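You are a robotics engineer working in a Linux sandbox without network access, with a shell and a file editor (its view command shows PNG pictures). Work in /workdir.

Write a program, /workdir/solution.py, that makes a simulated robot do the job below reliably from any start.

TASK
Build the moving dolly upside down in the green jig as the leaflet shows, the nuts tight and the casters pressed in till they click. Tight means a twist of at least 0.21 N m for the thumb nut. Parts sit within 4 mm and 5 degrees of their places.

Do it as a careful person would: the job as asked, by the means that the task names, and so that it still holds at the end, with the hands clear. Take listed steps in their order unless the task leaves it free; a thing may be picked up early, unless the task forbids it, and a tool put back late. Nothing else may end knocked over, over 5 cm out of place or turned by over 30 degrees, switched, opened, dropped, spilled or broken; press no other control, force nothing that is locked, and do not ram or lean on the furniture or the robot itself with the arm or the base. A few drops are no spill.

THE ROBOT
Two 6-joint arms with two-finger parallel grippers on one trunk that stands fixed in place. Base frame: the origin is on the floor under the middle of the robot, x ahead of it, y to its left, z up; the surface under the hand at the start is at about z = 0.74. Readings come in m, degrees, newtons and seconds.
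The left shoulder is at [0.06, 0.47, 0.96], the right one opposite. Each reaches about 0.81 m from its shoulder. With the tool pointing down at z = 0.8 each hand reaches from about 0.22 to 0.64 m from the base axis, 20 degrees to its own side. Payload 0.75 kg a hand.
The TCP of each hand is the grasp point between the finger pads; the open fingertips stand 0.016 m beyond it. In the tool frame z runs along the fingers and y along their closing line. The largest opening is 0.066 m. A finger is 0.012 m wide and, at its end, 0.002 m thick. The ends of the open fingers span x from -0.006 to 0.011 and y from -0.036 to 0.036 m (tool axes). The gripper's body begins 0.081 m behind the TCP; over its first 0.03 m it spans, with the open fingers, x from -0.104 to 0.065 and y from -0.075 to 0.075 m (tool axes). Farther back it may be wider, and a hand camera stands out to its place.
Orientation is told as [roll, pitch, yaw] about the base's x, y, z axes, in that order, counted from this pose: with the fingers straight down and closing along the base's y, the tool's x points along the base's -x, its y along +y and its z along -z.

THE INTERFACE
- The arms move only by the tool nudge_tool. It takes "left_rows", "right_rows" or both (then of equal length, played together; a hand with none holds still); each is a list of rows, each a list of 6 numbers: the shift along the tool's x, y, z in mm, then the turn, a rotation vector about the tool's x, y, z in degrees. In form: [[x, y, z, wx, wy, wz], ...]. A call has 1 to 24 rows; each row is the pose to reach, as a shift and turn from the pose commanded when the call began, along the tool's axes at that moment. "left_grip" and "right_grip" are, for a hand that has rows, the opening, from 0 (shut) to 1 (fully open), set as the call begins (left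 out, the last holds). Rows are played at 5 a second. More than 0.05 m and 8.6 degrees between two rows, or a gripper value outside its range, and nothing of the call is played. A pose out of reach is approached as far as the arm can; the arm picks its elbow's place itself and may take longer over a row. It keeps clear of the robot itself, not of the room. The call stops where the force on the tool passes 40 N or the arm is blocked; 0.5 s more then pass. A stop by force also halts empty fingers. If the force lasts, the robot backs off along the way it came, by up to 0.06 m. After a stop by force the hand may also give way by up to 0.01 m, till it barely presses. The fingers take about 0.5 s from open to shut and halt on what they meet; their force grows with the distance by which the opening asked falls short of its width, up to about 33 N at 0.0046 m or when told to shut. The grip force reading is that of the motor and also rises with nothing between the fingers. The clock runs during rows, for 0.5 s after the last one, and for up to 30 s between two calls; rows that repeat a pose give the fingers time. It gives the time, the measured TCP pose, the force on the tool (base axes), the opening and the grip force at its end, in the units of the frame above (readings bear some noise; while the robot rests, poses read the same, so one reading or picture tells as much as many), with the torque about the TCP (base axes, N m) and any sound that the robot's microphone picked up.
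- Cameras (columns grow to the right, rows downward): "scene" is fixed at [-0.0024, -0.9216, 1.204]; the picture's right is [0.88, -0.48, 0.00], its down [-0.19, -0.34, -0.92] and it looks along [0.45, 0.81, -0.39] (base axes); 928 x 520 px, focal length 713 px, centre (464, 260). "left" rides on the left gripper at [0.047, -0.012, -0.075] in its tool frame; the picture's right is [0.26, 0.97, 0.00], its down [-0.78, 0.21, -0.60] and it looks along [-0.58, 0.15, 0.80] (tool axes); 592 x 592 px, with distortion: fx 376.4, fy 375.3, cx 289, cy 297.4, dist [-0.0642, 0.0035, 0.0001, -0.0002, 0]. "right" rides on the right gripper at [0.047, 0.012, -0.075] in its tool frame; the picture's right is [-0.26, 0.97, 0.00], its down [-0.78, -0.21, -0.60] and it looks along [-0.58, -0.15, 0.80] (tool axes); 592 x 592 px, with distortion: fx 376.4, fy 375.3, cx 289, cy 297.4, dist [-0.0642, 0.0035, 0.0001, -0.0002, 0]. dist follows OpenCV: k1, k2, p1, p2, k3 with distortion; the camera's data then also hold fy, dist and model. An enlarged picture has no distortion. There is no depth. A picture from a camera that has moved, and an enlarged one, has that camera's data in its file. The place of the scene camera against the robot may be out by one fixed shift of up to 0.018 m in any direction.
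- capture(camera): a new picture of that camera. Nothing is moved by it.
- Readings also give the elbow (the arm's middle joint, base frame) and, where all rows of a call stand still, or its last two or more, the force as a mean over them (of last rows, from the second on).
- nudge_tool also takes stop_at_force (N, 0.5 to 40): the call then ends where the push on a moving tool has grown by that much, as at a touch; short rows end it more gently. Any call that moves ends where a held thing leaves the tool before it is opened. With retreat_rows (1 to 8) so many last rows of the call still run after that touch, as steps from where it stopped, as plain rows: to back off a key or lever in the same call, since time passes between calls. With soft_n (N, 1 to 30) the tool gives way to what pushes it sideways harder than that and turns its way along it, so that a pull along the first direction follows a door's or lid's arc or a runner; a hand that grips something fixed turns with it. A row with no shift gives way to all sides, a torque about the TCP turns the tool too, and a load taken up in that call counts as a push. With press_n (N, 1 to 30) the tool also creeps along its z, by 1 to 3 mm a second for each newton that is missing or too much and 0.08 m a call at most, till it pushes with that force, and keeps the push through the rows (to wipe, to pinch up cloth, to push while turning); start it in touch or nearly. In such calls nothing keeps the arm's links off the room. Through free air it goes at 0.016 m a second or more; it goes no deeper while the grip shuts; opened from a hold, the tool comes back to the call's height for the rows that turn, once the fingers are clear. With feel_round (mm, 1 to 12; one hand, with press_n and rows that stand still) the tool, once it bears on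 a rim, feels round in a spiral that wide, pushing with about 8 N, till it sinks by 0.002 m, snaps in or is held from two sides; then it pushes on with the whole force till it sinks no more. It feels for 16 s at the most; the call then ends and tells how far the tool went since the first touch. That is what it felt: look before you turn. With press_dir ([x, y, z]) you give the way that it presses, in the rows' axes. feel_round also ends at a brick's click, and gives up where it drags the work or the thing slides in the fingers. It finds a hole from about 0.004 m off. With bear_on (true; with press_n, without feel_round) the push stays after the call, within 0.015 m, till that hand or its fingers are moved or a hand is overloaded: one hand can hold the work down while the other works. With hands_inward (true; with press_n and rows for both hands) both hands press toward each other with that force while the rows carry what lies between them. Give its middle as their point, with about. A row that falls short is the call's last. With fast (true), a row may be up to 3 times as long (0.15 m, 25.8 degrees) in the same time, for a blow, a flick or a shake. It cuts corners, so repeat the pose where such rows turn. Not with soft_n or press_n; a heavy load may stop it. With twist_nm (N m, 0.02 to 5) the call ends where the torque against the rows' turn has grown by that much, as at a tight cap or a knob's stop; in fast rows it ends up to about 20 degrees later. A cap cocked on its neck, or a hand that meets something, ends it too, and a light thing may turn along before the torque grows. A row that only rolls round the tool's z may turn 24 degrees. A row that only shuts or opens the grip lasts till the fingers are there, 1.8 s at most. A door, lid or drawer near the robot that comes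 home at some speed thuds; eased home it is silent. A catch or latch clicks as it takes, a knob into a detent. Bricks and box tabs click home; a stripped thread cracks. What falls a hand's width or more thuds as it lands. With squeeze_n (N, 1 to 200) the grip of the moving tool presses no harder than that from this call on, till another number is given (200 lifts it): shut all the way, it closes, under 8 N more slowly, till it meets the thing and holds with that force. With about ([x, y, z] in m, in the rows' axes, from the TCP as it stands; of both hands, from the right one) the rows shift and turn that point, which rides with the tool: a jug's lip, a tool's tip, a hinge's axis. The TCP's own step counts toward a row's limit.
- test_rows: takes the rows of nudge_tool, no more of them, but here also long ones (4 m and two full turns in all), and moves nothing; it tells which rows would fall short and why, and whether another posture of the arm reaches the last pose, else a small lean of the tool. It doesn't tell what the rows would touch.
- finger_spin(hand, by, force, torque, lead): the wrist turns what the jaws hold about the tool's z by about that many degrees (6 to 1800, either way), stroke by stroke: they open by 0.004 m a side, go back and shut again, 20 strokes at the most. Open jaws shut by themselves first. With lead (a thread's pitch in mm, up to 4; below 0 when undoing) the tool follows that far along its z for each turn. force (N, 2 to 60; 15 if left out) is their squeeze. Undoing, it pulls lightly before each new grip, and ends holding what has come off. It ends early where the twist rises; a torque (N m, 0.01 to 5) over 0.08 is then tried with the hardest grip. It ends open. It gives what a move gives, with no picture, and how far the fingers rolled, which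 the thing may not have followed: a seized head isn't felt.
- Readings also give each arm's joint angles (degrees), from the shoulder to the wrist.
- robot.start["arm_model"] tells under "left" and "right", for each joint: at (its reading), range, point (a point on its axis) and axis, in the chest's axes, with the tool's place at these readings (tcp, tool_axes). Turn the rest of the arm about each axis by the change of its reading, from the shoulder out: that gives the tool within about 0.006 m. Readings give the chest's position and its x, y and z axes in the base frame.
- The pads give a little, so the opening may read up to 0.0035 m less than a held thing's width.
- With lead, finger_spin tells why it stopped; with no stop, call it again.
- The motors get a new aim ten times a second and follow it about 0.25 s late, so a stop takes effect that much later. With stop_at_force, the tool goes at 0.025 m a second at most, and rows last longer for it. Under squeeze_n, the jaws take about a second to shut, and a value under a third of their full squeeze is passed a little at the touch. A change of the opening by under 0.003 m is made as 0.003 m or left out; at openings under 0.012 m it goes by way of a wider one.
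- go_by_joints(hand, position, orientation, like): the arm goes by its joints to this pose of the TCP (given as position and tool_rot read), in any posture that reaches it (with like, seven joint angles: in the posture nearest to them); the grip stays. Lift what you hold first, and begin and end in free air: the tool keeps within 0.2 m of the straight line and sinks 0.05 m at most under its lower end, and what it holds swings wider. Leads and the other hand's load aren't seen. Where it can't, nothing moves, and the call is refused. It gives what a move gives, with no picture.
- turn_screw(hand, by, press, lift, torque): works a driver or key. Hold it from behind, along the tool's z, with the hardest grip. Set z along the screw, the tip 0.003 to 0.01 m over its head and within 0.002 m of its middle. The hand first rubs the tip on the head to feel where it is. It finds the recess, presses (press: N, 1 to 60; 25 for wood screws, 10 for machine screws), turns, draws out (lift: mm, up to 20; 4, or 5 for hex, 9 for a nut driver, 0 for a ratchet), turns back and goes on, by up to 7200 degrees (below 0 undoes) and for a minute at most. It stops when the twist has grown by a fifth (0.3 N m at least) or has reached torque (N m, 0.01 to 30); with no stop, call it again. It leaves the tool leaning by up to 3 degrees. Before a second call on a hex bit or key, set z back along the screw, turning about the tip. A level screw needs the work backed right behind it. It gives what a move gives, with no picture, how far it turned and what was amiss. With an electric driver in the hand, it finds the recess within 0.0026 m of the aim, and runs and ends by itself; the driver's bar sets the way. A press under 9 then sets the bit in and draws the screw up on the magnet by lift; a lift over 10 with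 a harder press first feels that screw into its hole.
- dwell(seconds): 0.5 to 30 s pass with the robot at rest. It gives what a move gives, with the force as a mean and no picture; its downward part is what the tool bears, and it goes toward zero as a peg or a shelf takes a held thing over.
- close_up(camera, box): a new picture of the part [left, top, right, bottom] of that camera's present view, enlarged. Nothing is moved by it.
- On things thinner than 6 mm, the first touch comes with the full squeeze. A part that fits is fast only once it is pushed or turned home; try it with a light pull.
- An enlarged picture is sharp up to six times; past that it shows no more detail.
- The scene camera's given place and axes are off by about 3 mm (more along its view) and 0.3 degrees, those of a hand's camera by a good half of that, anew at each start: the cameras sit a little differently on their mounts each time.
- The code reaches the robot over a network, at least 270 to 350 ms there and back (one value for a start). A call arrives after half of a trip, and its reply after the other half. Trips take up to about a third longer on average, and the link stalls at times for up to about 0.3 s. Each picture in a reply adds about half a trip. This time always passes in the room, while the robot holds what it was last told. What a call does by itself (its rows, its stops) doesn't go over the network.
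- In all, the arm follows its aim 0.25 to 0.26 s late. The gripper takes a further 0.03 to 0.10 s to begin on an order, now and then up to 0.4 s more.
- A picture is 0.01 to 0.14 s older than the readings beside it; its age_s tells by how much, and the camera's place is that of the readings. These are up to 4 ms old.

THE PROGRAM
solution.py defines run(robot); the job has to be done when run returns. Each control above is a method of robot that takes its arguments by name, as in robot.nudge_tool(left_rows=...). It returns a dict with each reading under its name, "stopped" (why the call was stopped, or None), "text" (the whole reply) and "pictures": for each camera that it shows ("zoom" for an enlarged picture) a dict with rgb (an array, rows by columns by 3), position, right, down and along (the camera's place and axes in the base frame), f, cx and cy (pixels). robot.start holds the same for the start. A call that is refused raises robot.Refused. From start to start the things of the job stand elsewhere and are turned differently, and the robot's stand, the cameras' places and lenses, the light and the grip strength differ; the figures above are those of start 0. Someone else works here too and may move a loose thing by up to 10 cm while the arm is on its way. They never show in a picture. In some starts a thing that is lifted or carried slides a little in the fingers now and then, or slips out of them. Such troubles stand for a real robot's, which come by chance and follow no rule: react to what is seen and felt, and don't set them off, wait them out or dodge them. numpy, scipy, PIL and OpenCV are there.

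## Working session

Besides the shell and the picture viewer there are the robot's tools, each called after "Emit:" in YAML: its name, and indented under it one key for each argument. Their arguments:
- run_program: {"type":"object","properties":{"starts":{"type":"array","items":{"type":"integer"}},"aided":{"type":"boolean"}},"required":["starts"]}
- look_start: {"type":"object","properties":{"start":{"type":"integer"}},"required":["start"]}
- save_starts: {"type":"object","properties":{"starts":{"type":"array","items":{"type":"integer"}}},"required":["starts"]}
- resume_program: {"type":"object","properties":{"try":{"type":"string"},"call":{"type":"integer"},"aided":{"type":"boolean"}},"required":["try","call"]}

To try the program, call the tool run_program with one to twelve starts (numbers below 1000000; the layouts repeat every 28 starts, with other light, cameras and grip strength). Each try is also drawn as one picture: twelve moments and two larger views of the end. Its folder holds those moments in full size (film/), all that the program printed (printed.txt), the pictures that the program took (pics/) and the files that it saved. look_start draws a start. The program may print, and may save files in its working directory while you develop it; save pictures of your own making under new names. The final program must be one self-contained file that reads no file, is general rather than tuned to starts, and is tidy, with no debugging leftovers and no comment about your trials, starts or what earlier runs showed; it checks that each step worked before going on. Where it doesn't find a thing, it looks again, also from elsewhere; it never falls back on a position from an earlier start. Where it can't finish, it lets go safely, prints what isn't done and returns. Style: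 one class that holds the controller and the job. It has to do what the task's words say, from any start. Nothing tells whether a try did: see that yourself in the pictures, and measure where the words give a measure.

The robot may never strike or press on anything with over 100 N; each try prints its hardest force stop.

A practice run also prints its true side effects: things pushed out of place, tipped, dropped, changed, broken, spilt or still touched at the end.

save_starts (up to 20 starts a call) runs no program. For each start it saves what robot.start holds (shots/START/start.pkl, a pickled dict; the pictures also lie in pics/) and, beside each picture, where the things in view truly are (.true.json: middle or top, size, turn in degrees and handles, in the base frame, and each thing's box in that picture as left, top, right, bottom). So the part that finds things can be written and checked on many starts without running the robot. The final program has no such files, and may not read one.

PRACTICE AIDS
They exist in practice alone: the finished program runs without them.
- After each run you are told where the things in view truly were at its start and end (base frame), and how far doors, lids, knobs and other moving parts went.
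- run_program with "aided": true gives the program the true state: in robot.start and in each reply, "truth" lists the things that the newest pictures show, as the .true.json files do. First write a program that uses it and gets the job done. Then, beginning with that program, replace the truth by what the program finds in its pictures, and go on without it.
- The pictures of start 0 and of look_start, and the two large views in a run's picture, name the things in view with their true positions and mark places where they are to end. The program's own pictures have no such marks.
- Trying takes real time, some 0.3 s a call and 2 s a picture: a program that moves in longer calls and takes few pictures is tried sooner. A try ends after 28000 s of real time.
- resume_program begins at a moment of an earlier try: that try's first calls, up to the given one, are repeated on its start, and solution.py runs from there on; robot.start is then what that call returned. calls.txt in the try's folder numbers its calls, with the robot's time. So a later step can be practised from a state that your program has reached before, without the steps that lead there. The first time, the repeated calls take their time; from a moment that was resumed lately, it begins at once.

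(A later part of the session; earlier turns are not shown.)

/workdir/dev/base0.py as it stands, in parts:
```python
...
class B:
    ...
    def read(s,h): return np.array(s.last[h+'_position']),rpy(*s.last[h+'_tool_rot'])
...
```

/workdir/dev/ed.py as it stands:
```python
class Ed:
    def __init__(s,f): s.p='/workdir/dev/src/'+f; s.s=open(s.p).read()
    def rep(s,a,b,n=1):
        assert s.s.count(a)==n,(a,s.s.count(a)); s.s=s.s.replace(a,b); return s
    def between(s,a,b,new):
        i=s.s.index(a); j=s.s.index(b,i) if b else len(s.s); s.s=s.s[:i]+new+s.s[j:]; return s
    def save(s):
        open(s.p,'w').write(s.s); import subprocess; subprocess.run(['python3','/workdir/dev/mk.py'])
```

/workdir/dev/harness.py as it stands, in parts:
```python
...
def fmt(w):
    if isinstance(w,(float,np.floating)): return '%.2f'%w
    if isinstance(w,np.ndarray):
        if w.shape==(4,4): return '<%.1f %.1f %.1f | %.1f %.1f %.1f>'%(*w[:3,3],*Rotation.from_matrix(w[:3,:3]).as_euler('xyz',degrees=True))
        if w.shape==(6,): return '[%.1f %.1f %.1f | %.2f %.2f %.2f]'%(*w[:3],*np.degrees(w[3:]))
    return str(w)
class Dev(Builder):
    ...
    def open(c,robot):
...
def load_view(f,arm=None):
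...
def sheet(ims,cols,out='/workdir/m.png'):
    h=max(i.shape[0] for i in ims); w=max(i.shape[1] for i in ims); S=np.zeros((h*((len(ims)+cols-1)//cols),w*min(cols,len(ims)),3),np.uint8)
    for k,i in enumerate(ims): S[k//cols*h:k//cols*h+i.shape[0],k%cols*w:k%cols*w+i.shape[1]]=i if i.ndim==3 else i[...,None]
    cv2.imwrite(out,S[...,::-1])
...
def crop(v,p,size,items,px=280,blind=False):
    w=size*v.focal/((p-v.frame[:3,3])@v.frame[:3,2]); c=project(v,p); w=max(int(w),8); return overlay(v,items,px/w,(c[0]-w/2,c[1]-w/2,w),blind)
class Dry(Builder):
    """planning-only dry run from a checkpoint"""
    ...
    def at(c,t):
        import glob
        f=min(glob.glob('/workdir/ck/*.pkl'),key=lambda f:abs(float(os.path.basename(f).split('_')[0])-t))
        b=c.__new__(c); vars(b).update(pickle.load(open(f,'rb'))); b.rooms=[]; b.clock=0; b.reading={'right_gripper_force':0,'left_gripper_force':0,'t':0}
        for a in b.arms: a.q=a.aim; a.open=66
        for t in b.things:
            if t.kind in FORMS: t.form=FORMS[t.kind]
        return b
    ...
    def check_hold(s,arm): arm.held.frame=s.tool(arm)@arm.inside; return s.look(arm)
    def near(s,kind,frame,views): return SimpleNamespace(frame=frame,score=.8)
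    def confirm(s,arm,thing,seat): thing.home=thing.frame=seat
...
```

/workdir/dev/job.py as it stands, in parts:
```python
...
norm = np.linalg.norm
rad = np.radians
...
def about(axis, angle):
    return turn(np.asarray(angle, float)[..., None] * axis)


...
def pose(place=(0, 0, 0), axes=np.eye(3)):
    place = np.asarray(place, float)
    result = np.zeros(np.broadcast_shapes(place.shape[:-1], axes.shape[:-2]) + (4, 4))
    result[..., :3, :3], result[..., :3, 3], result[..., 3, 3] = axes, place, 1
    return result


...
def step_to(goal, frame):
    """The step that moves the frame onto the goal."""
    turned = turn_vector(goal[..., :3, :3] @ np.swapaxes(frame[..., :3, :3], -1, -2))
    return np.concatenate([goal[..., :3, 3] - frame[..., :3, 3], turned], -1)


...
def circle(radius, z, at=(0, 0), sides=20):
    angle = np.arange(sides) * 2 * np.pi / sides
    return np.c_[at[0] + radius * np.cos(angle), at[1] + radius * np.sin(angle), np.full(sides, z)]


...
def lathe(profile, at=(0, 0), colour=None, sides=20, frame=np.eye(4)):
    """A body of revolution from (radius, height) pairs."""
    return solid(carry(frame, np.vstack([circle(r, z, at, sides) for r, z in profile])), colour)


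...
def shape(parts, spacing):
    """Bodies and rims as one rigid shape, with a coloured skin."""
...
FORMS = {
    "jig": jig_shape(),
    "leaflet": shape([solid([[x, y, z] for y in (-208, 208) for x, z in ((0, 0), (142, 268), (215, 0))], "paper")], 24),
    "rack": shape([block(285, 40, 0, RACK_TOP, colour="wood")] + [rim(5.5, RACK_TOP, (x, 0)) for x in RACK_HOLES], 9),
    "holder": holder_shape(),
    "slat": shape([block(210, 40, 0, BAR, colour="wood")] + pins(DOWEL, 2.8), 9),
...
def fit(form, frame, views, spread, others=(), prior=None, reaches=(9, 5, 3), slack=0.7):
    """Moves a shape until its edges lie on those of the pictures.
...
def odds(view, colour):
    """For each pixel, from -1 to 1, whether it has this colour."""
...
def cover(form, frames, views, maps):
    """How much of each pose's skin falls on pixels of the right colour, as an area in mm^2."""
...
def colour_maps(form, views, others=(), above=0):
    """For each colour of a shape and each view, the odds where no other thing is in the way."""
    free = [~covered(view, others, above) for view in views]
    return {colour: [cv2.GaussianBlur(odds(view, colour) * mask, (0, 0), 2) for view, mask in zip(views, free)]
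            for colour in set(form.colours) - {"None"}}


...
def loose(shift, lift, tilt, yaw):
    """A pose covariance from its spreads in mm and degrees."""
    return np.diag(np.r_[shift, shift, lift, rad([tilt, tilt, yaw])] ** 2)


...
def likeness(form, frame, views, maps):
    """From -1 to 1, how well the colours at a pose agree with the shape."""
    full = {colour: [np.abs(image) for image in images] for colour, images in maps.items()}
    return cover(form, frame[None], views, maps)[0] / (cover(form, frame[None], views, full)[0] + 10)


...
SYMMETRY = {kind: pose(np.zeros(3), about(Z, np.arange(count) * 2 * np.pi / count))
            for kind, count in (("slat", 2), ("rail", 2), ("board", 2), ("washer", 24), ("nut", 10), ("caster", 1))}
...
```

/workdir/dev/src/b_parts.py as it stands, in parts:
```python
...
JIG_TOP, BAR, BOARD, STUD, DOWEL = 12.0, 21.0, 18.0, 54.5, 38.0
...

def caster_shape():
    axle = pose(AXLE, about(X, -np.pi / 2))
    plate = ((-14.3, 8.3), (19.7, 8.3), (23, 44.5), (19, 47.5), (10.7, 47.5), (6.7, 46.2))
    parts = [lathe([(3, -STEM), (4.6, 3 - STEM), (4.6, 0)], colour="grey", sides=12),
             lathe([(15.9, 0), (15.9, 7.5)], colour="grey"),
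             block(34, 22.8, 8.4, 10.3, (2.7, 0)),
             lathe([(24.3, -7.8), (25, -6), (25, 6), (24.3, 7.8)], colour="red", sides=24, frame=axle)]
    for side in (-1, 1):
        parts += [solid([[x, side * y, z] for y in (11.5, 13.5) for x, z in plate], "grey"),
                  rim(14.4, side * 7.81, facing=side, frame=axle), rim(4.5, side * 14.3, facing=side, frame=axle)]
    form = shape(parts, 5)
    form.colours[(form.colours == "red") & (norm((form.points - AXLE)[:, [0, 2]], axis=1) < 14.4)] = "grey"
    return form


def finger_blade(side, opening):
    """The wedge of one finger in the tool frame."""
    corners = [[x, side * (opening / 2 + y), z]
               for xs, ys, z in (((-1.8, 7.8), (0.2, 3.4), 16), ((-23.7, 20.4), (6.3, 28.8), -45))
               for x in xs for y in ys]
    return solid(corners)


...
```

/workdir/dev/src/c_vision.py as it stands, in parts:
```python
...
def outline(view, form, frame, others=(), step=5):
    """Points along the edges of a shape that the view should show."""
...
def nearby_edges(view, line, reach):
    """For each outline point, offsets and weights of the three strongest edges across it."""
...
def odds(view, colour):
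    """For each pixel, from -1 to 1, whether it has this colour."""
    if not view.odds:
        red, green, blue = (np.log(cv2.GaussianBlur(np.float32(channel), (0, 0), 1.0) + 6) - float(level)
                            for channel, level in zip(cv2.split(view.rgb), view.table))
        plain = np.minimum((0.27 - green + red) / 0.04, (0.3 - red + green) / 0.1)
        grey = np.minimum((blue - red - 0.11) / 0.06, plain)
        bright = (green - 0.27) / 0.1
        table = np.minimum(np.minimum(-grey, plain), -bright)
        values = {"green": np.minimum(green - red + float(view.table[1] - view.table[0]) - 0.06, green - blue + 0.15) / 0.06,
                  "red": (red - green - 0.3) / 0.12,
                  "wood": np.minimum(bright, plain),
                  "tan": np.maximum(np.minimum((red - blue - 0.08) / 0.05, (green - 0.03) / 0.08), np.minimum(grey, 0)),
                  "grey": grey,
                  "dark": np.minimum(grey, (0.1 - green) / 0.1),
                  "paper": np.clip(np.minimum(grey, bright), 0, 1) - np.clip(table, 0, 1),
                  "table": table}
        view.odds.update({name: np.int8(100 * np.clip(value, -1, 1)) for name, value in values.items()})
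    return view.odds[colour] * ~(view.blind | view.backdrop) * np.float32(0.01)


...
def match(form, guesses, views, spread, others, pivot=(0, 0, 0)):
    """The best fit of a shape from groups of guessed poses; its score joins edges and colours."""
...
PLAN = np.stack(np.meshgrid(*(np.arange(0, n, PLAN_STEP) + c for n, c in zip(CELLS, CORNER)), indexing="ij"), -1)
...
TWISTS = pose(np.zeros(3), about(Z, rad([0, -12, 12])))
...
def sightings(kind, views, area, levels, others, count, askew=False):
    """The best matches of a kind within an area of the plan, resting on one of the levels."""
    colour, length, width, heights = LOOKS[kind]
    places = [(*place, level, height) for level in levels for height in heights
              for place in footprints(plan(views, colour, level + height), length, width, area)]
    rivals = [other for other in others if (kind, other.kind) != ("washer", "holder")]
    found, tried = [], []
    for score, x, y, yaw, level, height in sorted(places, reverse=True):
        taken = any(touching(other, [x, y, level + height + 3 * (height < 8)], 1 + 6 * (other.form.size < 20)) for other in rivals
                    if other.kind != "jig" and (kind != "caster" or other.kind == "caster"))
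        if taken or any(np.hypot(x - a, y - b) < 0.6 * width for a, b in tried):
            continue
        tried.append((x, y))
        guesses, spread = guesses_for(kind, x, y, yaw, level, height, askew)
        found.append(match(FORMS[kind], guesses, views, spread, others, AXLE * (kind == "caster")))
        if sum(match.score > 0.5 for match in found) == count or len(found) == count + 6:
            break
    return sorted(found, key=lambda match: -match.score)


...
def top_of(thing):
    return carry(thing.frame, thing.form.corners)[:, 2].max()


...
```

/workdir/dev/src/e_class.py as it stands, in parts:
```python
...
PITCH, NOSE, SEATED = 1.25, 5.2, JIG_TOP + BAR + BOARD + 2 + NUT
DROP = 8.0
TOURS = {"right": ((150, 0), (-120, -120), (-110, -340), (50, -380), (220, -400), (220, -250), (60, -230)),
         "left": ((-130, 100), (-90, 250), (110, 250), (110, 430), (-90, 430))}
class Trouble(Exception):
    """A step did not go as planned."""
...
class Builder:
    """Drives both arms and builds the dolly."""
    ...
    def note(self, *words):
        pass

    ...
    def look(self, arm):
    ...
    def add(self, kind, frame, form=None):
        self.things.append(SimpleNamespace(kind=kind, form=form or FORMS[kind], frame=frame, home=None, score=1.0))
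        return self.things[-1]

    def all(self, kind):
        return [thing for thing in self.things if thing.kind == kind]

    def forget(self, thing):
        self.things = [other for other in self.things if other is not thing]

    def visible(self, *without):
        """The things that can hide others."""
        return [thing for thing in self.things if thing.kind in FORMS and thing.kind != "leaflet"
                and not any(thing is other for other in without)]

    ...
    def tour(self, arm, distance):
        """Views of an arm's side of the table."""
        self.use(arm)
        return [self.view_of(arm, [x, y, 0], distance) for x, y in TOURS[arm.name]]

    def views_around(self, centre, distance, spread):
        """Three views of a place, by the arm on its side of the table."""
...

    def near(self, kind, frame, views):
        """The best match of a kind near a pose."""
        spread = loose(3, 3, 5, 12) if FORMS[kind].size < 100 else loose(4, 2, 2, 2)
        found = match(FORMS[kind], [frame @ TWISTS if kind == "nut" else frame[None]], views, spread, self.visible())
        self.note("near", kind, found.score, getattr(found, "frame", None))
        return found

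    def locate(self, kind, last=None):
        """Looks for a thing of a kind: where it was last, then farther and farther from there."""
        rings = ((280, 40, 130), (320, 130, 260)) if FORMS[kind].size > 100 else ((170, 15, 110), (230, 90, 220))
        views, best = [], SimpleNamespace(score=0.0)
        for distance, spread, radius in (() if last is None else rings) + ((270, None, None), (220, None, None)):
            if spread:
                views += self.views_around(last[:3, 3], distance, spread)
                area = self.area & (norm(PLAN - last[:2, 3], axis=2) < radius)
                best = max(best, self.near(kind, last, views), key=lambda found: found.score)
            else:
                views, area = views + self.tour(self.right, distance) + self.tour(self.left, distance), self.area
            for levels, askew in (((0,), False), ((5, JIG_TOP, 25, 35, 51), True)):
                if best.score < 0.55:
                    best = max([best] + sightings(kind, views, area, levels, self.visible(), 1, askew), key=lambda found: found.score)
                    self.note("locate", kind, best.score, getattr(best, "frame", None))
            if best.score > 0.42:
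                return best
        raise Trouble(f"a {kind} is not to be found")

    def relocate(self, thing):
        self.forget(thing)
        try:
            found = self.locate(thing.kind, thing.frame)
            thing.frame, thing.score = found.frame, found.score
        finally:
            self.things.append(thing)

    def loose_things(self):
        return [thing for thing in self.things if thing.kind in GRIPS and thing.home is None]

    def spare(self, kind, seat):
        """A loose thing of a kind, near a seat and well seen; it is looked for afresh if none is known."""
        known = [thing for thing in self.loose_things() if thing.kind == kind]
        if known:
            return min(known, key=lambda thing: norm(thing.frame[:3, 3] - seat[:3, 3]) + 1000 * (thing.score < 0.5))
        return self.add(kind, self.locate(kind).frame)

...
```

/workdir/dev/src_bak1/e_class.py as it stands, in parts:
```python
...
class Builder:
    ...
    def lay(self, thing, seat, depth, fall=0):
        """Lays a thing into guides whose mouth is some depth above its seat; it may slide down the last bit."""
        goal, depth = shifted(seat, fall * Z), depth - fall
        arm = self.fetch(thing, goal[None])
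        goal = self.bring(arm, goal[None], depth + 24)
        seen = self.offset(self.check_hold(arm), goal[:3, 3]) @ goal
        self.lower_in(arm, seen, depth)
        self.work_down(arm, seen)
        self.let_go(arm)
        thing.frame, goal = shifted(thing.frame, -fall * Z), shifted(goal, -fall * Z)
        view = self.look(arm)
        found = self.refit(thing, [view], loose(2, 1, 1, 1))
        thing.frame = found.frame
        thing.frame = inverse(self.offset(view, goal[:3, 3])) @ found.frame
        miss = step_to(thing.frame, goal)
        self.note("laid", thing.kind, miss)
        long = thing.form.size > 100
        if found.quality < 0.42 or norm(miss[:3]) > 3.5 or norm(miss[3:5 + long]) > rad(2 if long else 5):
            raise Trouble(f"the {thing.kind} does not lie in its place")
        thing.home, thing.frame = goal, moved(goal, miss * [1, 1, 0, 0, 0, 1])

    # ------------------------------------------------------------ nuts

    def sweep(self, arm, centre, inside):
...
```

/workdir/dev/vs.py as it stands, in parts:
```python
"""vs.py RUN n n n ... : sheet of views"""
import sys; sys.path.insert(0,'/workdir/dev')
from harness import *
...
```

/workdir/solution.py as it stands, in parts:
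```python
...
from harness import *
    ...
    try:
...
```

View /workdir/m.png

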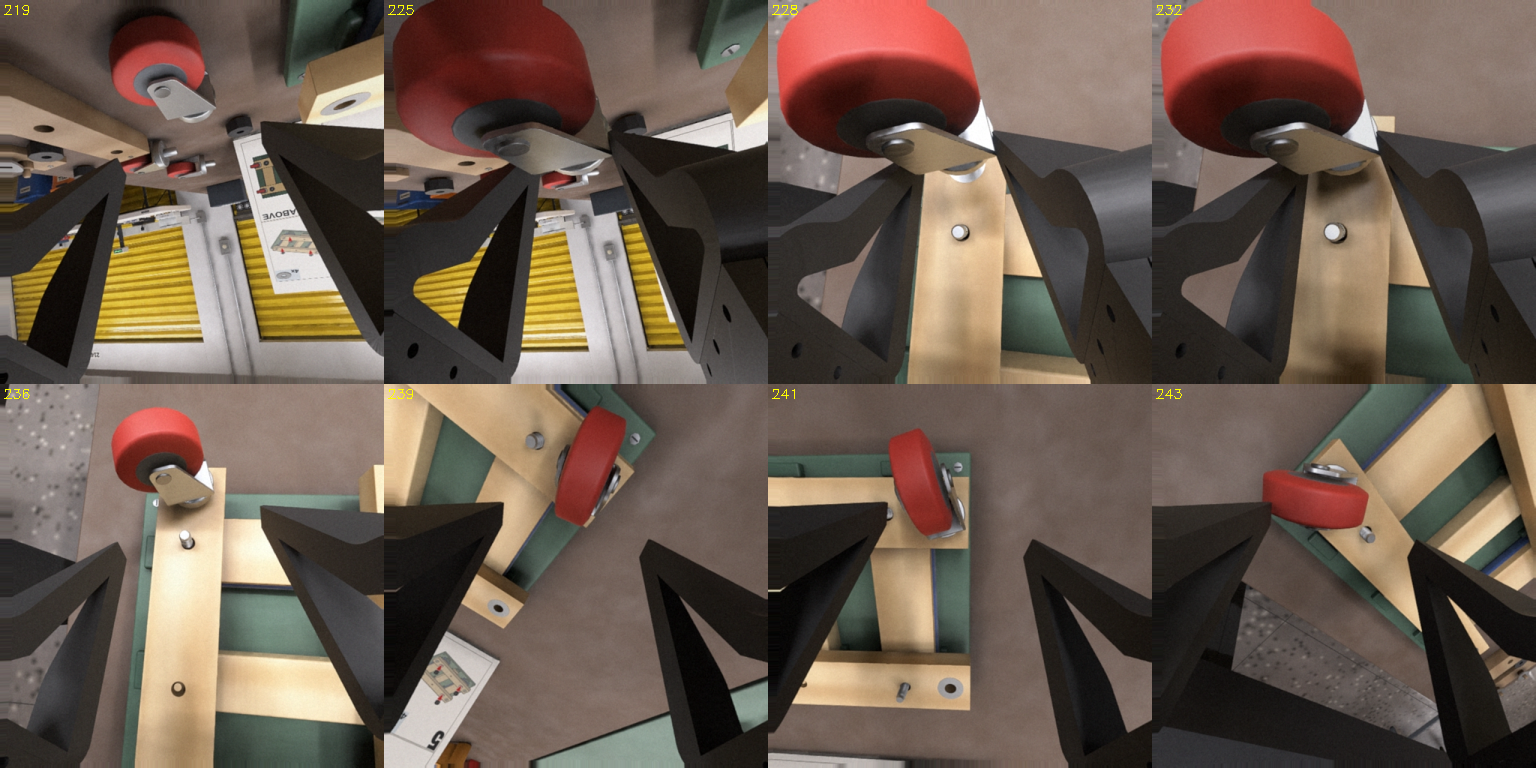

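```bash
cd /workdir; cat > /tmp/n1.py <<'E'
import sys; sys.path.insert(0,'/workdir/dev')
from harness import *
b=Dry.at(410.4); F=FORMS['caster']; O=[t for t in b.visible() if t.kind!='caster']
V=[load_view(f'/workdir/runs/030_start1/v{n:04d}.pkl') for n in (236,239,241,243)]
G=pose([-76,140,53],about(Z,rad(-165))); ims=[]
for v in V:
    f=fit(F,G,[v],loose(2,2,3,8),O,reaches=(14,9,5,3),slack=0); maps=colour_maps(F,[v],O,110)
    print(fmt(f.frame),f.quality,likeness(F,f.frame,[v],maps),v.table,{k:round(float(cover(F,f.frame[None],[v],{k:m})[0])) for k,m in maps.items()})
    ims+=[crop(v,G[:3,3]+30*Z,110,[(F,f.frame)],300)]
for c in('red','grey'):
  for v in V:
    w=SimpleNamespace(**vars(v)); w.rgb=np.uint8(np.repeat((odds(v,c)*127+128)[...,None],3,2)); ims+=[crop(w,G[:3,3]+30*Z,110,[],300)]
sheet(ims,4)
E
python3 /tmp/n1.py
```

```text
<-75.5 141.1 53.5 | -0.1 0.3 -164.7> 0.5183481999198776 -0.18450002349879005 [5.06 4.91 4.83] {np.str_('red'): 1026, np.str_('grey'): -1588}
<-75.3 139.0 54.0 | 2.4 -0.2 -165.2> 0.532058251636849 0.5878858267201035 [4.81 4.66 4.57] {np.str_('red'): 917, np.str_('grey'): -189}
<-75.7 140.7 52.7 | -0.3 0.2 -165.0> 0.44773243917778993 0.356395658394649 [4.76 4.61 4.52] {np.str_('red'): 959, np.str_('grey'): -413}
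<-76.3 138.1 50.5 | 2.8 -2.8 -157.7> 0.15147381573179872 -0.6072018406836871 [4.69 4.53 4.43] {np.str_('red'): -336, np.str_('grey'): -839}
```

View /workdir/m.png

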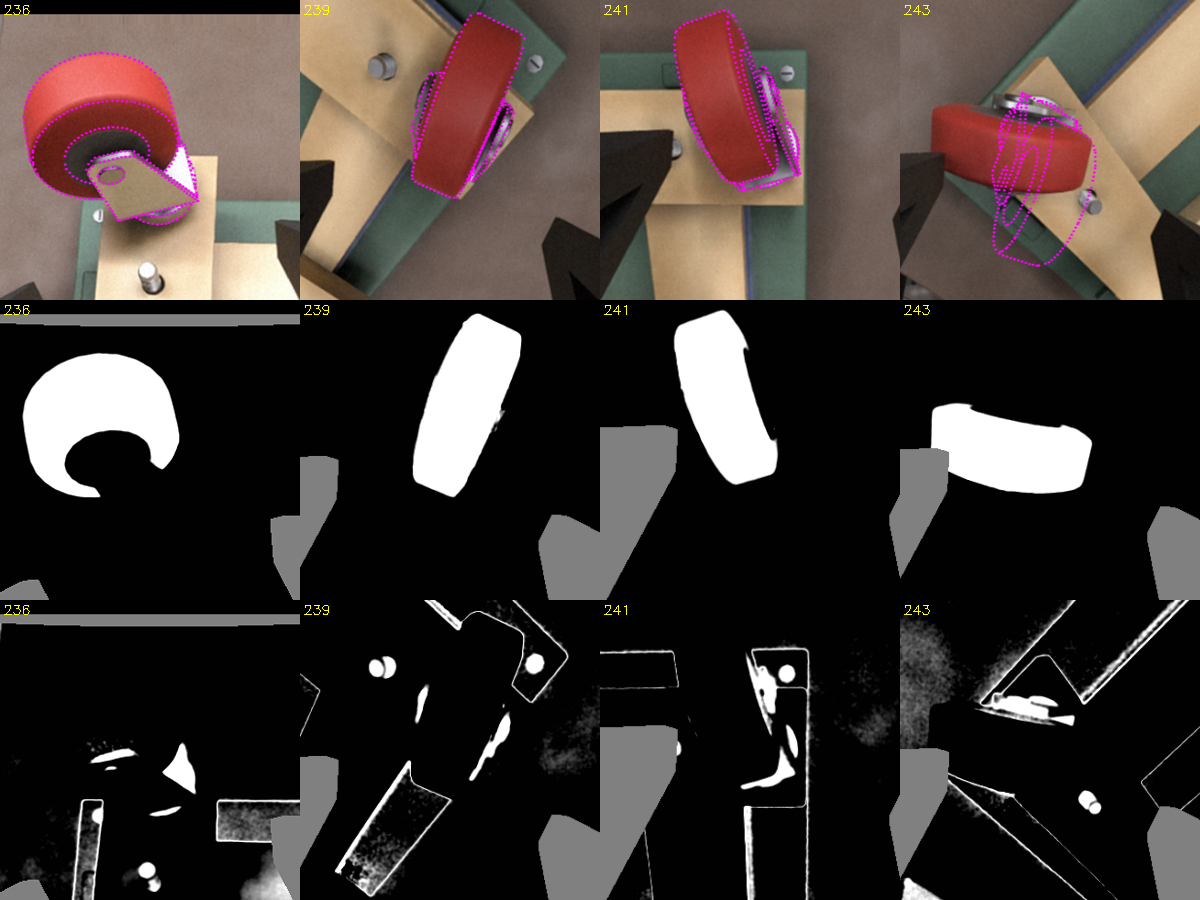

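```bash
cd /workdir/dev; python3 - <<'E'
from ed import Ed
e=Ed('b_parts.py')
e.between('def caster_shape','def finger_blade',e.s[e.s.index('def caster_shape'):e.s.index('def finger_blade')].replace('"grey"','"steel"')).save()
e=Ed('c_vision.py')
e.rep('''                  "grey": grey,
''','''                  "grey": grey,
                  "steel": np.minimum(np.maximum(grey, np.minimum(-0.1, -0.6 * table)), (0.4 - red + green) / 0.1),
''')
e.rep('''        if sum(match.score > 0.5''','''        if found[-1].score > 0 and any(other.kind == kind and norm(step_to(other.frame, found[-1].frame)[:3]) < 15 for other in others):
            found[-1].score = 0.0
        if sum(match.score > 0.5''')
e.save()
e=Ed('e_class.py')
e.between('    def near(','    def loose_things','''    def near(self, thing, views):
        """The best match of a thing near its pose; a nut or an upright caster may have turned any way."""
        guesses = thing.frame @ (TWISTS if thing.kind == "nut" else np.eye(4)[None])
        if thing.kind == "caster" and thing.frame[2, 2] > 0.9:
            guesses = thing.frame @ SYMMETRY["washer"]
        spread = loose(2, 2, 4, 10) if thing.form.size < 100 else loose(4, 2, 2, 2)
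        found = match(thing.form, [guesses], views, spread, self.visible(thing))
        self.note("near", thing.kind, found.score, getattr(found, "frame", None))
        return found

    def locate(self, kind, lost=None):
        """Looks for a thing of a kind: where it was lost, then farther and farther from there."""
        rings = ((280, 40, 130), (320, 130, 260)) if FORMS[kind].size > 100 else ((180, 15, 110), (240, 90, 220))
        views, best = [], SimpleNamespace(score=0.0)
        for distance, spread, radius in (rings if lost else ()) + ((280, None, None), (230, None, None)):
            if spread:
                views += self.views_around(lost.frame[:3, 3], distance, spread)
                area = self.area & (norm(PLAN - lost.frame[:2, 3], axis=2) < radius)
                best = max(best, self.near(lost, views), key=lambda found: found.score)
            else:
                views, area = views + self.tour(self.right, distance) + self.tour(self.left, distance), self.area
            for levels, askew in (((0,), False), ((5, JIG_TOP, 25, 35, 51), True)):
                if best.score < 0.5:
                    best = max([best] + sightings(kind, views, area, levels, self.visible(lost), 1, askew), key=lambda found: found.score)
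                    self.note("locate", kind, best.score, getattr(best, "frame", None))
            if best.score > 0.42:
                return best
        raise Trouble(f"a {kind} is not to be found")

    def relocate(self, thing):
        """Finds a thing again, keeping the hands above wherever it may have got to."""
        height = np.clip(top_of(thing), 50, 120)
        doubt = self.add("unknown", pose(thing.frame[:3, 3] * [1, 1, 0]), shape([lathe([(100, 0), (100, height)])], 200))
        try:
            found = self.locate(thing.kind, thing)
            thing.frame, thing.score = found.frame, found.score
        finally:
            self.forget(doubt)

''')
e.rep('''        self.forget(thing)
        found = self.near(thing.kind, goal, [self.look(arm)])
        thing.frame, thing.score = found.frame if found.score > 0.5 else goal, found.score
        self.things.append(thing)
''','''        thing.frame = goal
        found = self.near(thing, [self.look(arm)])
        thing.frame, thing.score = found.frame if found.score > SURE else goal, found.score
''')
e.s=e.s.replace('thing.score < 0.5','thing.score < SURE').replace('best.score > 0.42','best.score > SURE').replace('DROP = 8.0\n','DROP, SURE = 8.0, 0.42\n')
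e.save()
p='/workdir/dev/harness.py'; s=open(p).read()
s=s.replace("def near(s,kind,frame,views): return SimpleNamespace(frame=frame,score=.8)","def near(s,t,views): return SimpleNamespace(frame=t.frame,score=.8)"); open(p,'w').write(s)
E
cd ..; cat > /tmp/n1.py <<'E'
import sys; sys.path.insert(0,'/workdir/dev')
from harness import *
b=Dry.at(410.4); F=FORMS['caster']; t=b.all('caster')[1]
V=[load_view(f'/workdir/runs/030_start1/v{n:04d}.pkl') for n in (236,239,241,243,246,248,250)]
t.frame=pose([-76,140,51],about(Z,rad(-165)))
for vs in ([V[0]],[V[1]],[V[2]],[V[3]],V[1:3],V[3:]): Builder.near(b,t,vs)
ims=[]
for n,T in((210,'113.3 -211.2 40.2 91.8 0.6 -92.2'),(225,'85.7 -226.4 41.5 92.5 -0.1 -105.1'),(228,'-76.6 140.3 88.4 0.4 -0.3 -165.1')):
    x=list(map(float,T.split())); T=pose(x[:3],Rotation.from_euler('xyz',x[3:],degrees=True).as_matrix()); v=load_view(f'/workdir/runs/030_start1/v{n:04d}.pkl')
    im=v.rgb.copy(); o=outline(v,F,T,step=5); off,w=nearby_edges(v,o,3); g=(w*np.exp(-.5*(off/.6)**2)).sum(1); g=g/(g+.15)
    for p,k in zip(o.pixels,g): cv2.circle(im,tuple(int(c*16) for c in p),20,(0,255,0) if k>.4 else (255,0,255),-1,cv2.LINE_AA,4)
    ims.append(im[:400,:500])
sheet(ims,3)
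E
python3 /tmp/n1.py; python3 dev/det2.py 011_start0 011_start8 2>&1 | grep caster | cut -c1-100
```

```text
  0 c1 near caster 0.11 <-73.5 141.5 51.1 | -5.5 0.6 111.8>
  0 c1 near caster 0.45 <-76.1 138.8 54.0 | 2.4 -3.0 -165.3>
  0 c2 near caster 0.31 <-76.0 140.3 53.9 | 4.4 -2.8 -153.5>
  0 c2 near caster 0.44 <-77.9 140.1 55.8 | 4.5 -3.0 126.7>
  0 c2 near caster 0.42 <-75.8 139.8 53.4 | 1.4 -0.6 -162.8>
  0 c3 near caster 0.45 <-75.0 141.8 51.4 | -1.6 -0.7 127.2>
  caster 0.70:1 0.66:@125,-181 0.64:1 0.56:1;  nut 0.76:1 0.75:0 0.71:1 0.18:@-197,99 | 0.17:@-216,3
  caster 0.60:@249,-316 0.55:1 0.55:1 0.51:@372,-94 | 0.44:2;  nut 0.69:1 0.67:1 0.66:1 0.63:0;  was
```

View /workdir/m.png

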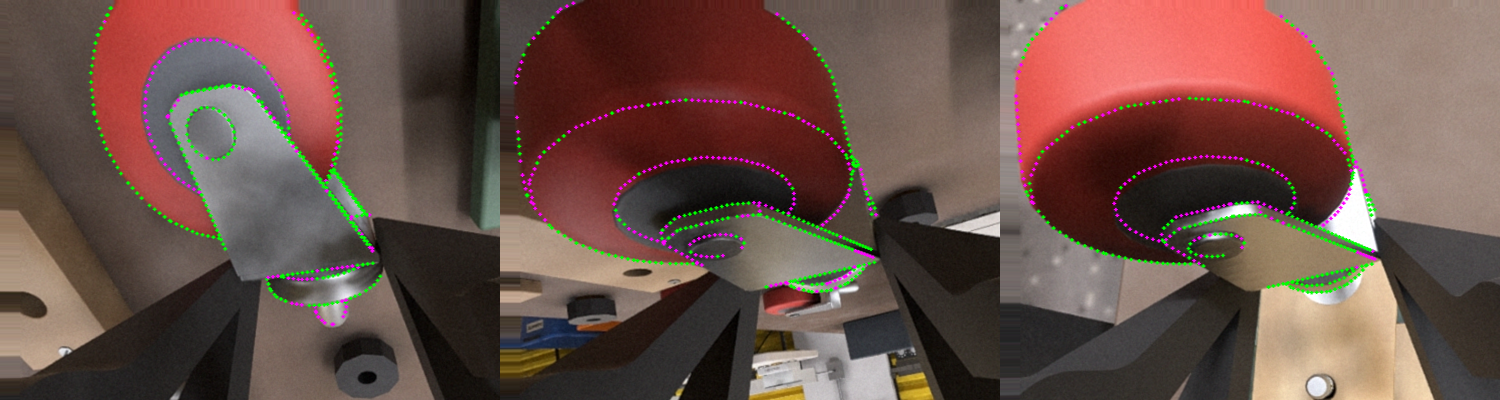

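```bash
cd /workdir; ls; ls dev dev/src; wc -l dev/src/*.py dev/job.py solution.py
```

```text
cal.pkl
ck
dev
m.png
m1.png
m2.png
m_1.png
m_10.png
m_7.png
m_8.png
pics
runs
shots
solution.py
start0
dev:
__pycache__
an1.py
an2.py
an3.py
an4.py
an5.py
an6.py
an7.py
an8.py
base0.py
cast0.py
cast1.py
col1.py
det1.py
det2.py
det3.py
det4.py
dims1.py
dims2.py
disc.py
disc2.py
disc3.py
dry.py
dry2.py
ed.py
fing.py
fing2.py
fing3.py
fing4.py
harness.py
jit.py
jit2.py
job.py
kin.py
leaf0.py
leaf1.py
lg
mk.py
mont.py
plan0.py
plot.py
recal.py
show.py
sol_bars.py
sol_casters.py
src
src_bak1
stiff.py
trk0.py
u.py
vs.py

dev/src:
a_geometry.py
b_parts.py
c_vision.py
d_arm.py
e_class.py
   168 dev/src/a_geometry.py
    82 dev/src/b_parts.py
   422 dev/src/c_vision.py
   274 dev/src/d_arm.py
   870 dev/src/e_class.py
  1816 dev/job.py
    16 solution.py
  3648 total
```

```bash
cd /workdir; cat dev/src/a_geometry.py dev/src/b_parts.py
```

```text
"""Builds the moving dolly upside down in its jig, with two arms and their hand cameras.

Lengths are millimetres and angles radians. The work frame has its origin on the table under
the middle of the jig, x along the rails, y along the long boards and z up.
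"""
from types import SimpleNamespace

import cv2
import numpy as np
from scipy.spatial import ConvexHull
from scipy.spatial.transform import Rotation

cv2.setNumThreads(1)
inverse = np.linalg.inv
norm = np.linalg.norm
rad = np.radians
X, Y, Z = np.eye(3)


# ---------------------------------------------------------------- poses

def turn(vector):
    """Rotation matrices from rotation vectors."""
    vector = np.array(vector, float)
    return Rotation.from_rotvec(vector.reshape(-1, 3)).as_matrix().reshape(vector.shape + (3,))


def about(axis, angle):
    return turn(np.asarray(angle, float)[..., None] * axis)


def turn_vector(matrix):
    matrix = np.array(matrix)
    return Rotation.from_matrix(matrix.reshape(-1, 3, 3)).as_rotvec().reshape(matrix.shape[:-1])


def swing(a, b):
    """The shortest rotation that takes the unit vector a to b."""
    axis = np.cross(a, b)
    sine = norm(axis, axis=-1, keepdims=True)
    return turn(axis / np.maximum(sine, 1e-9) * np.arctan2(sine, (a * b).sum(-1, keepdims=True)))


def unit(vector):
    return vector / np.maximum(norm(vector, axis=-1, keepdims=True), 1e-9)


def pose(place=(0, 0, 0), axes=np.eye(3)):
    place = np.asarray(place, float)
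    result = np.zeros(np.broadcast_shapes(place.shape[:-1], axes.shape[:-2]) + (4, 4))
    result[..., :3, :3], result[..., :3, 3], result[..., 3, 3] = axes, place, 1
    return result


def carry(frame, points):
    """Points (n by 3) of one or many frames, in the frames' parent."""
    return points @ np.swapaxes(frame[..., :3, :3], -1, -2) + frame[..., None, :3, 3]


def spot(frame, point):
    return frame[..., :3, :3] @ np.asarray(point, float) + frame[..., :3, 3]


def shifted(frame, shift):
    return pose(frame[..., :3, 3] + shift, frame[..., :3, :3])


def moved(frame, step):
    """The frame shifted by step[:3] and turned by step[3:] about its own origin."""
    return pose(frame[..., :3, 3] + step[..., :3], turn(step[..., 3:]) @ frame[..., :3, :3])


def step_to(goal, frame):
    """The step that moves the frame onto the goal."""
    turned = turn_vector(goal[..., :3, :3] @ np.swapaxes(frame[..., :3, :3], -1, -2))
    return np.concatenate([goal[..., :3, 3] - frame[..., :3, 3], turned], -1)


def slopes(function, at, steps):
    """Numerical derivative of a vector function."""
    value = function(at)
    return np.stack([(function(at + d) - value) / d.sum() for d in np.diag(steps)], -1)


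# ---------------------------------------------------------------- shapes

def solid(corners, colour=None):
    """A convex body: its planes, its triangles and its edges with the normals on both sides."""
    corners = np.asarray(corners, float)
    hull = ConvexHull(corners)
    normals, edges = hull.equations[:, :3], []
    for face, (triangle, neighbours) in enumerate(zip(hull.simplices, hull.neighbors)):
        for opposite, other in enumerate(neighbours):
            bend = normals[face] @ normals[other]
            if other > face and bend < 0.9995:
                ends = corners[np.delete(triangle, opposite)].ravel()
                edges.append(np.r_[ends, normals[face], normals[other], bend < 0.75])
    return SimpleNamespace(corners=corners, planes=np.unique(hull.equations.round(5), axis=0),
                           triangles=corners[hull.simplices], normals=normals,
                           edges=np.array(edges), colour=colour)


def rectangle(length, width, z, at=(0, 0)):
    return np.array([[at[0] + a * length / 2, at[1] + b * width / 2, z]
                     for a in (-1, 1) for b in (-1, 1)])


def circle(radius, z, at=(0, 0), sides=20):
    angle = np.arange(sides) * 2 * np.pi / sides
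    return np.c_[at[0] + radius * np.cos(angle), at[1] + radius * np.sin(angle), np.full(sides, z)]


def block(length, width, low, high, at=(0, 0), colour=None):
    return solid(np.r_[rectangle(length, width, low, at), rectangle(length, width, high, at)], colour)


def lathe(profile, at=(0, 0), colour=None, sides=20, frame=np.eye(4)):
    """A body of revolution from (radius, height) pairs."""
    return solid(carry(frame, np.vstack([circle(r, z, at, sides) for r, z in profile])), colour)


def rim(radius, z, at=(0, 0), facing=1, frame=np.eye(4)):
    """A circle drawn on a face, such as the mouth of a hole."""
    points = carry(frame, circle(radius, z, at))
    normal = np.tile(facing * frame[:3, 2], (len(points), 1))
    edges = np.c_[points, np.roll(points, 1, 0), normal, normal, np.ones(len(points))]
    return SimpleNamespace(planes=None, edges=edges, colour=None)


def skin(body, spacing):
    """Evenly spread points on a body, with their normals."""
    a, b, c = body.triangles.swapaxes(0, 1)
    reach = np.cumsum(norm(np.cross(b - a, c - a), axis=1)) / 2
    count = np.arange(max(1, round(reach[-1] / spacing ** 2)))
    face = np.searchsorted(reach, (count + 0.5) / len(count) * reach[-1])
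    u, v = np.sqrt((count * 0.7549 + 0.3) % 1)[:, None], ((count * 0.5698 + 0.6) % 1)[:, None]
    return (1 - u) * a[face] + u * (1 - v) * b[face] + u * v * c[face], body.normals[face]


def wire(edges, spacing):
    """Points along edges."""
    points = [np.linspace(e[:3], e[3:6], int(norm(e[3:6] - e[:3]) / spacing) + 2) for e in edges]
    points = np.vstack(points)
    return points[np.unique(np.round(points / (0.6 * spacing)), axis=0, return_index=True)[1]]


def shape(parts, spacing):
    """Bodies and rims as one rigid shape, with a coloured skin."""
    bodies = [part for part in parts if part.planes is not None]
    points, normals, colours = [], [], []
    for body in bodies:
        place, normal = skin(body, spacing)
        bare = np.ones(len(place), bool)
        for other in bodies:
            if other is not body:
                outside = (place + spacing / 2 * normal) @ other.planes[:, :3].T + other.planes[:, 3]
                bare &= outside.max(1) > 0
        points.append(place[bare])
        normals.append(normal[bare])
        colours += [str(body.colour)] * bare.sum()
    corners = np.vstack([body.corners for body in bodies])
    edges = np.vstack([part.edges for part in parts])
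    return SimpleNamespace(
        bodies=bodies, edges=edges, points=np.vstack(points), normals=np.vstack(normals),
        colours=np.array(colours), spacing=spacing, corners=corners, size=norm(corners, axis=1).max(),
        edge_colours=np.concatenate([[str(part.colour)] * len(part.edges) for part in parts]),
        hull=wire(edges[edges[:, 12] > 0], spacing))


# ---------------------------------------------------------------- parts

JIG_TOP, BAR, BOARD, STUD, DOWEL = 12.0, 21.0, 18.0, 54.5, 38.0
PITCH_X, RAIL_Y, SOCKET_Y = 78.0, 100.0, 142.0
RACK_HOLES, RACK_TOP = (-112.5, -37.5, 37.5, 112.5), 19.0
NUT, STEM, AXLE = 7.3, 16.0, np.array([15.8, 0, 40.5])


def jig_shape():
    parts = [block(248.2, 318.1, 0, JIG_TOP, colour="green")]
    for end in (-1, 1):
        for y in (-133, -67, -25, 25, 67, 133):
            parts.append(block(23.8, 7, JIG_TOP, JIG_TOP + 7, (end * 72.5, y)))
        for y in (-RAIL_Y, 0, RAIL_Y):
            parts.append(block(10.6, 29, JIG_TOP, JIG_TOP + 7, (end * 112, y)))
        parts += [rim(3.5, JIG_TOP, (end * 113, y)) for y in (-149.1, 149.1)]
    return shape(parts, 14)


def pins(top, tip):
    return [lathe([(3.75, BAR), (3.75, top - 1.5), (tip, top)], (x, 0), sides=12) for x in (-PITCH_X, PITCH_X)]


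def rail_shape():
    carpet = solid(np.r_[rectangle(206, 52, 0), rectangle(210, 56, 2), rectangle(210, 56, 10), rectangle(207, 53, 13)])
    return shape([block(206, 52, 13, BAR, colour="wood"), carpet] + pins(STUD, 3), 9)


def board_shape():
    holes = [rim(4.5, BOARD, (x, 0)) for x in (-RAIL_Y, 0, RAIL_Y)]
    sockets = [rim(radius, BOARD, (x, 0)) for x in (-SOCKET_Y, SOCKET_Y) for radius in (5.1, 12)]
    return shape([block(320, 50, 0, BOARD, colour="wood")] + holes + sockets, 10)


def holder_shape():
    pegs = [lathe([(radius, low), (radius, high)], (x, 0), sides=12)
            for x in (-90, -30, 30, 90) for radius, low, high in ((7, 6, 16), (3.7, 16, 24))]
    return shape([block(250, 36, 0, 6, colour="tan")] + pegs, 8)


def caster_shape():
    axle = pose(AXLE, about(X, -np.pi / 2))
    plate = ((-14.3, 8.3), (19.7, 8.3), (23, 44.5), (19, 47.5), (10.7, 47.5), (6.7, 46.2))
    parts = [lathe([(3, -STEM), (4.6, 3 - STEM), (4.6, 0)], colour="steel", sides=12),
             lathe([(15.9, 0), (15.9, 7.5)], colour="steel"),
             block(34, 22.8, 8.4, 10.3, (2.7, 0)),
             lathe([(24.3, -7.8), (25, -6), (25, 6), (24.3, 7.8)], colour="red", sides=24, frame=axle)]
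    for side in (-1, 1):
        parts += [solid([[x, side * y, z] for y in (11.5, 13.5) for x, z in plate], "steel"),
                  rim(14.4, side * 7.81, facing=side, frame=axle), rim(4.5, side * 14.3, facing=side, frame=axle)]
    form = shape(parts, 5)
    form.colours[(form.colours == "red") & (norm((form.points - AXLE)[:, [0, 2]], axis=1) < 14.4)] = "steel"
    return form


def finger_blade(side, opening):
    """The wedge of one finger in the tool frame."""
    corners = [[x, side * (opening / 2 + y), z]
               for xs, ys, z in (((-1.8, 7.8), (0.2, 3.4), 16), ((-23.7, 20.4), (6.3, 28.8), -45))
               for x in xs for y in ys]
    return solid(corners)


def finger_root(side, opening):
    return block(60, 29, -85, -45, (3, side * (opening / 2 + 20.5)))


FORMS = {
    "jig": jig_shape(),
    "leaflet": shape([solid([[x, y, z] for y in (-208, 208) for x, z in ((0, 0), (142, 268), (215, 0))], "paper")], 24),
    "rack": shape([block(285, 40, 0, RACK_TOP, colour="wood")] + [rim(5.5, RACK_TOP, (x, 0)) for x in RACK_HOLES], 9),
    "holder": holder_shape(),
    "slat": shape([block(210, 40, 0, BAR, colour="wood")] + pins(DOWEL, 2.8), 9),
    "rail": rail_shape(),
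    "board": board_shape(),
    "washer": shape([lathe([(13, -1), (13, 1)], colour="grey", sides=24), rim(4.4, 1), rim(4.4, -1, facing=-1)], 3),
    "nut": shape([lathe([(14.56, -3.6), (14.56, NUT)], colour="dark", sides=10), lathe([(9, -NUT), (9, -3.6)]),
                  rim(4.1, NUT), rim(4.1, -NUT, facing=-1)], 4),
    "caster": caster_shape(),
}
JIG = FORMS["jig"]
```

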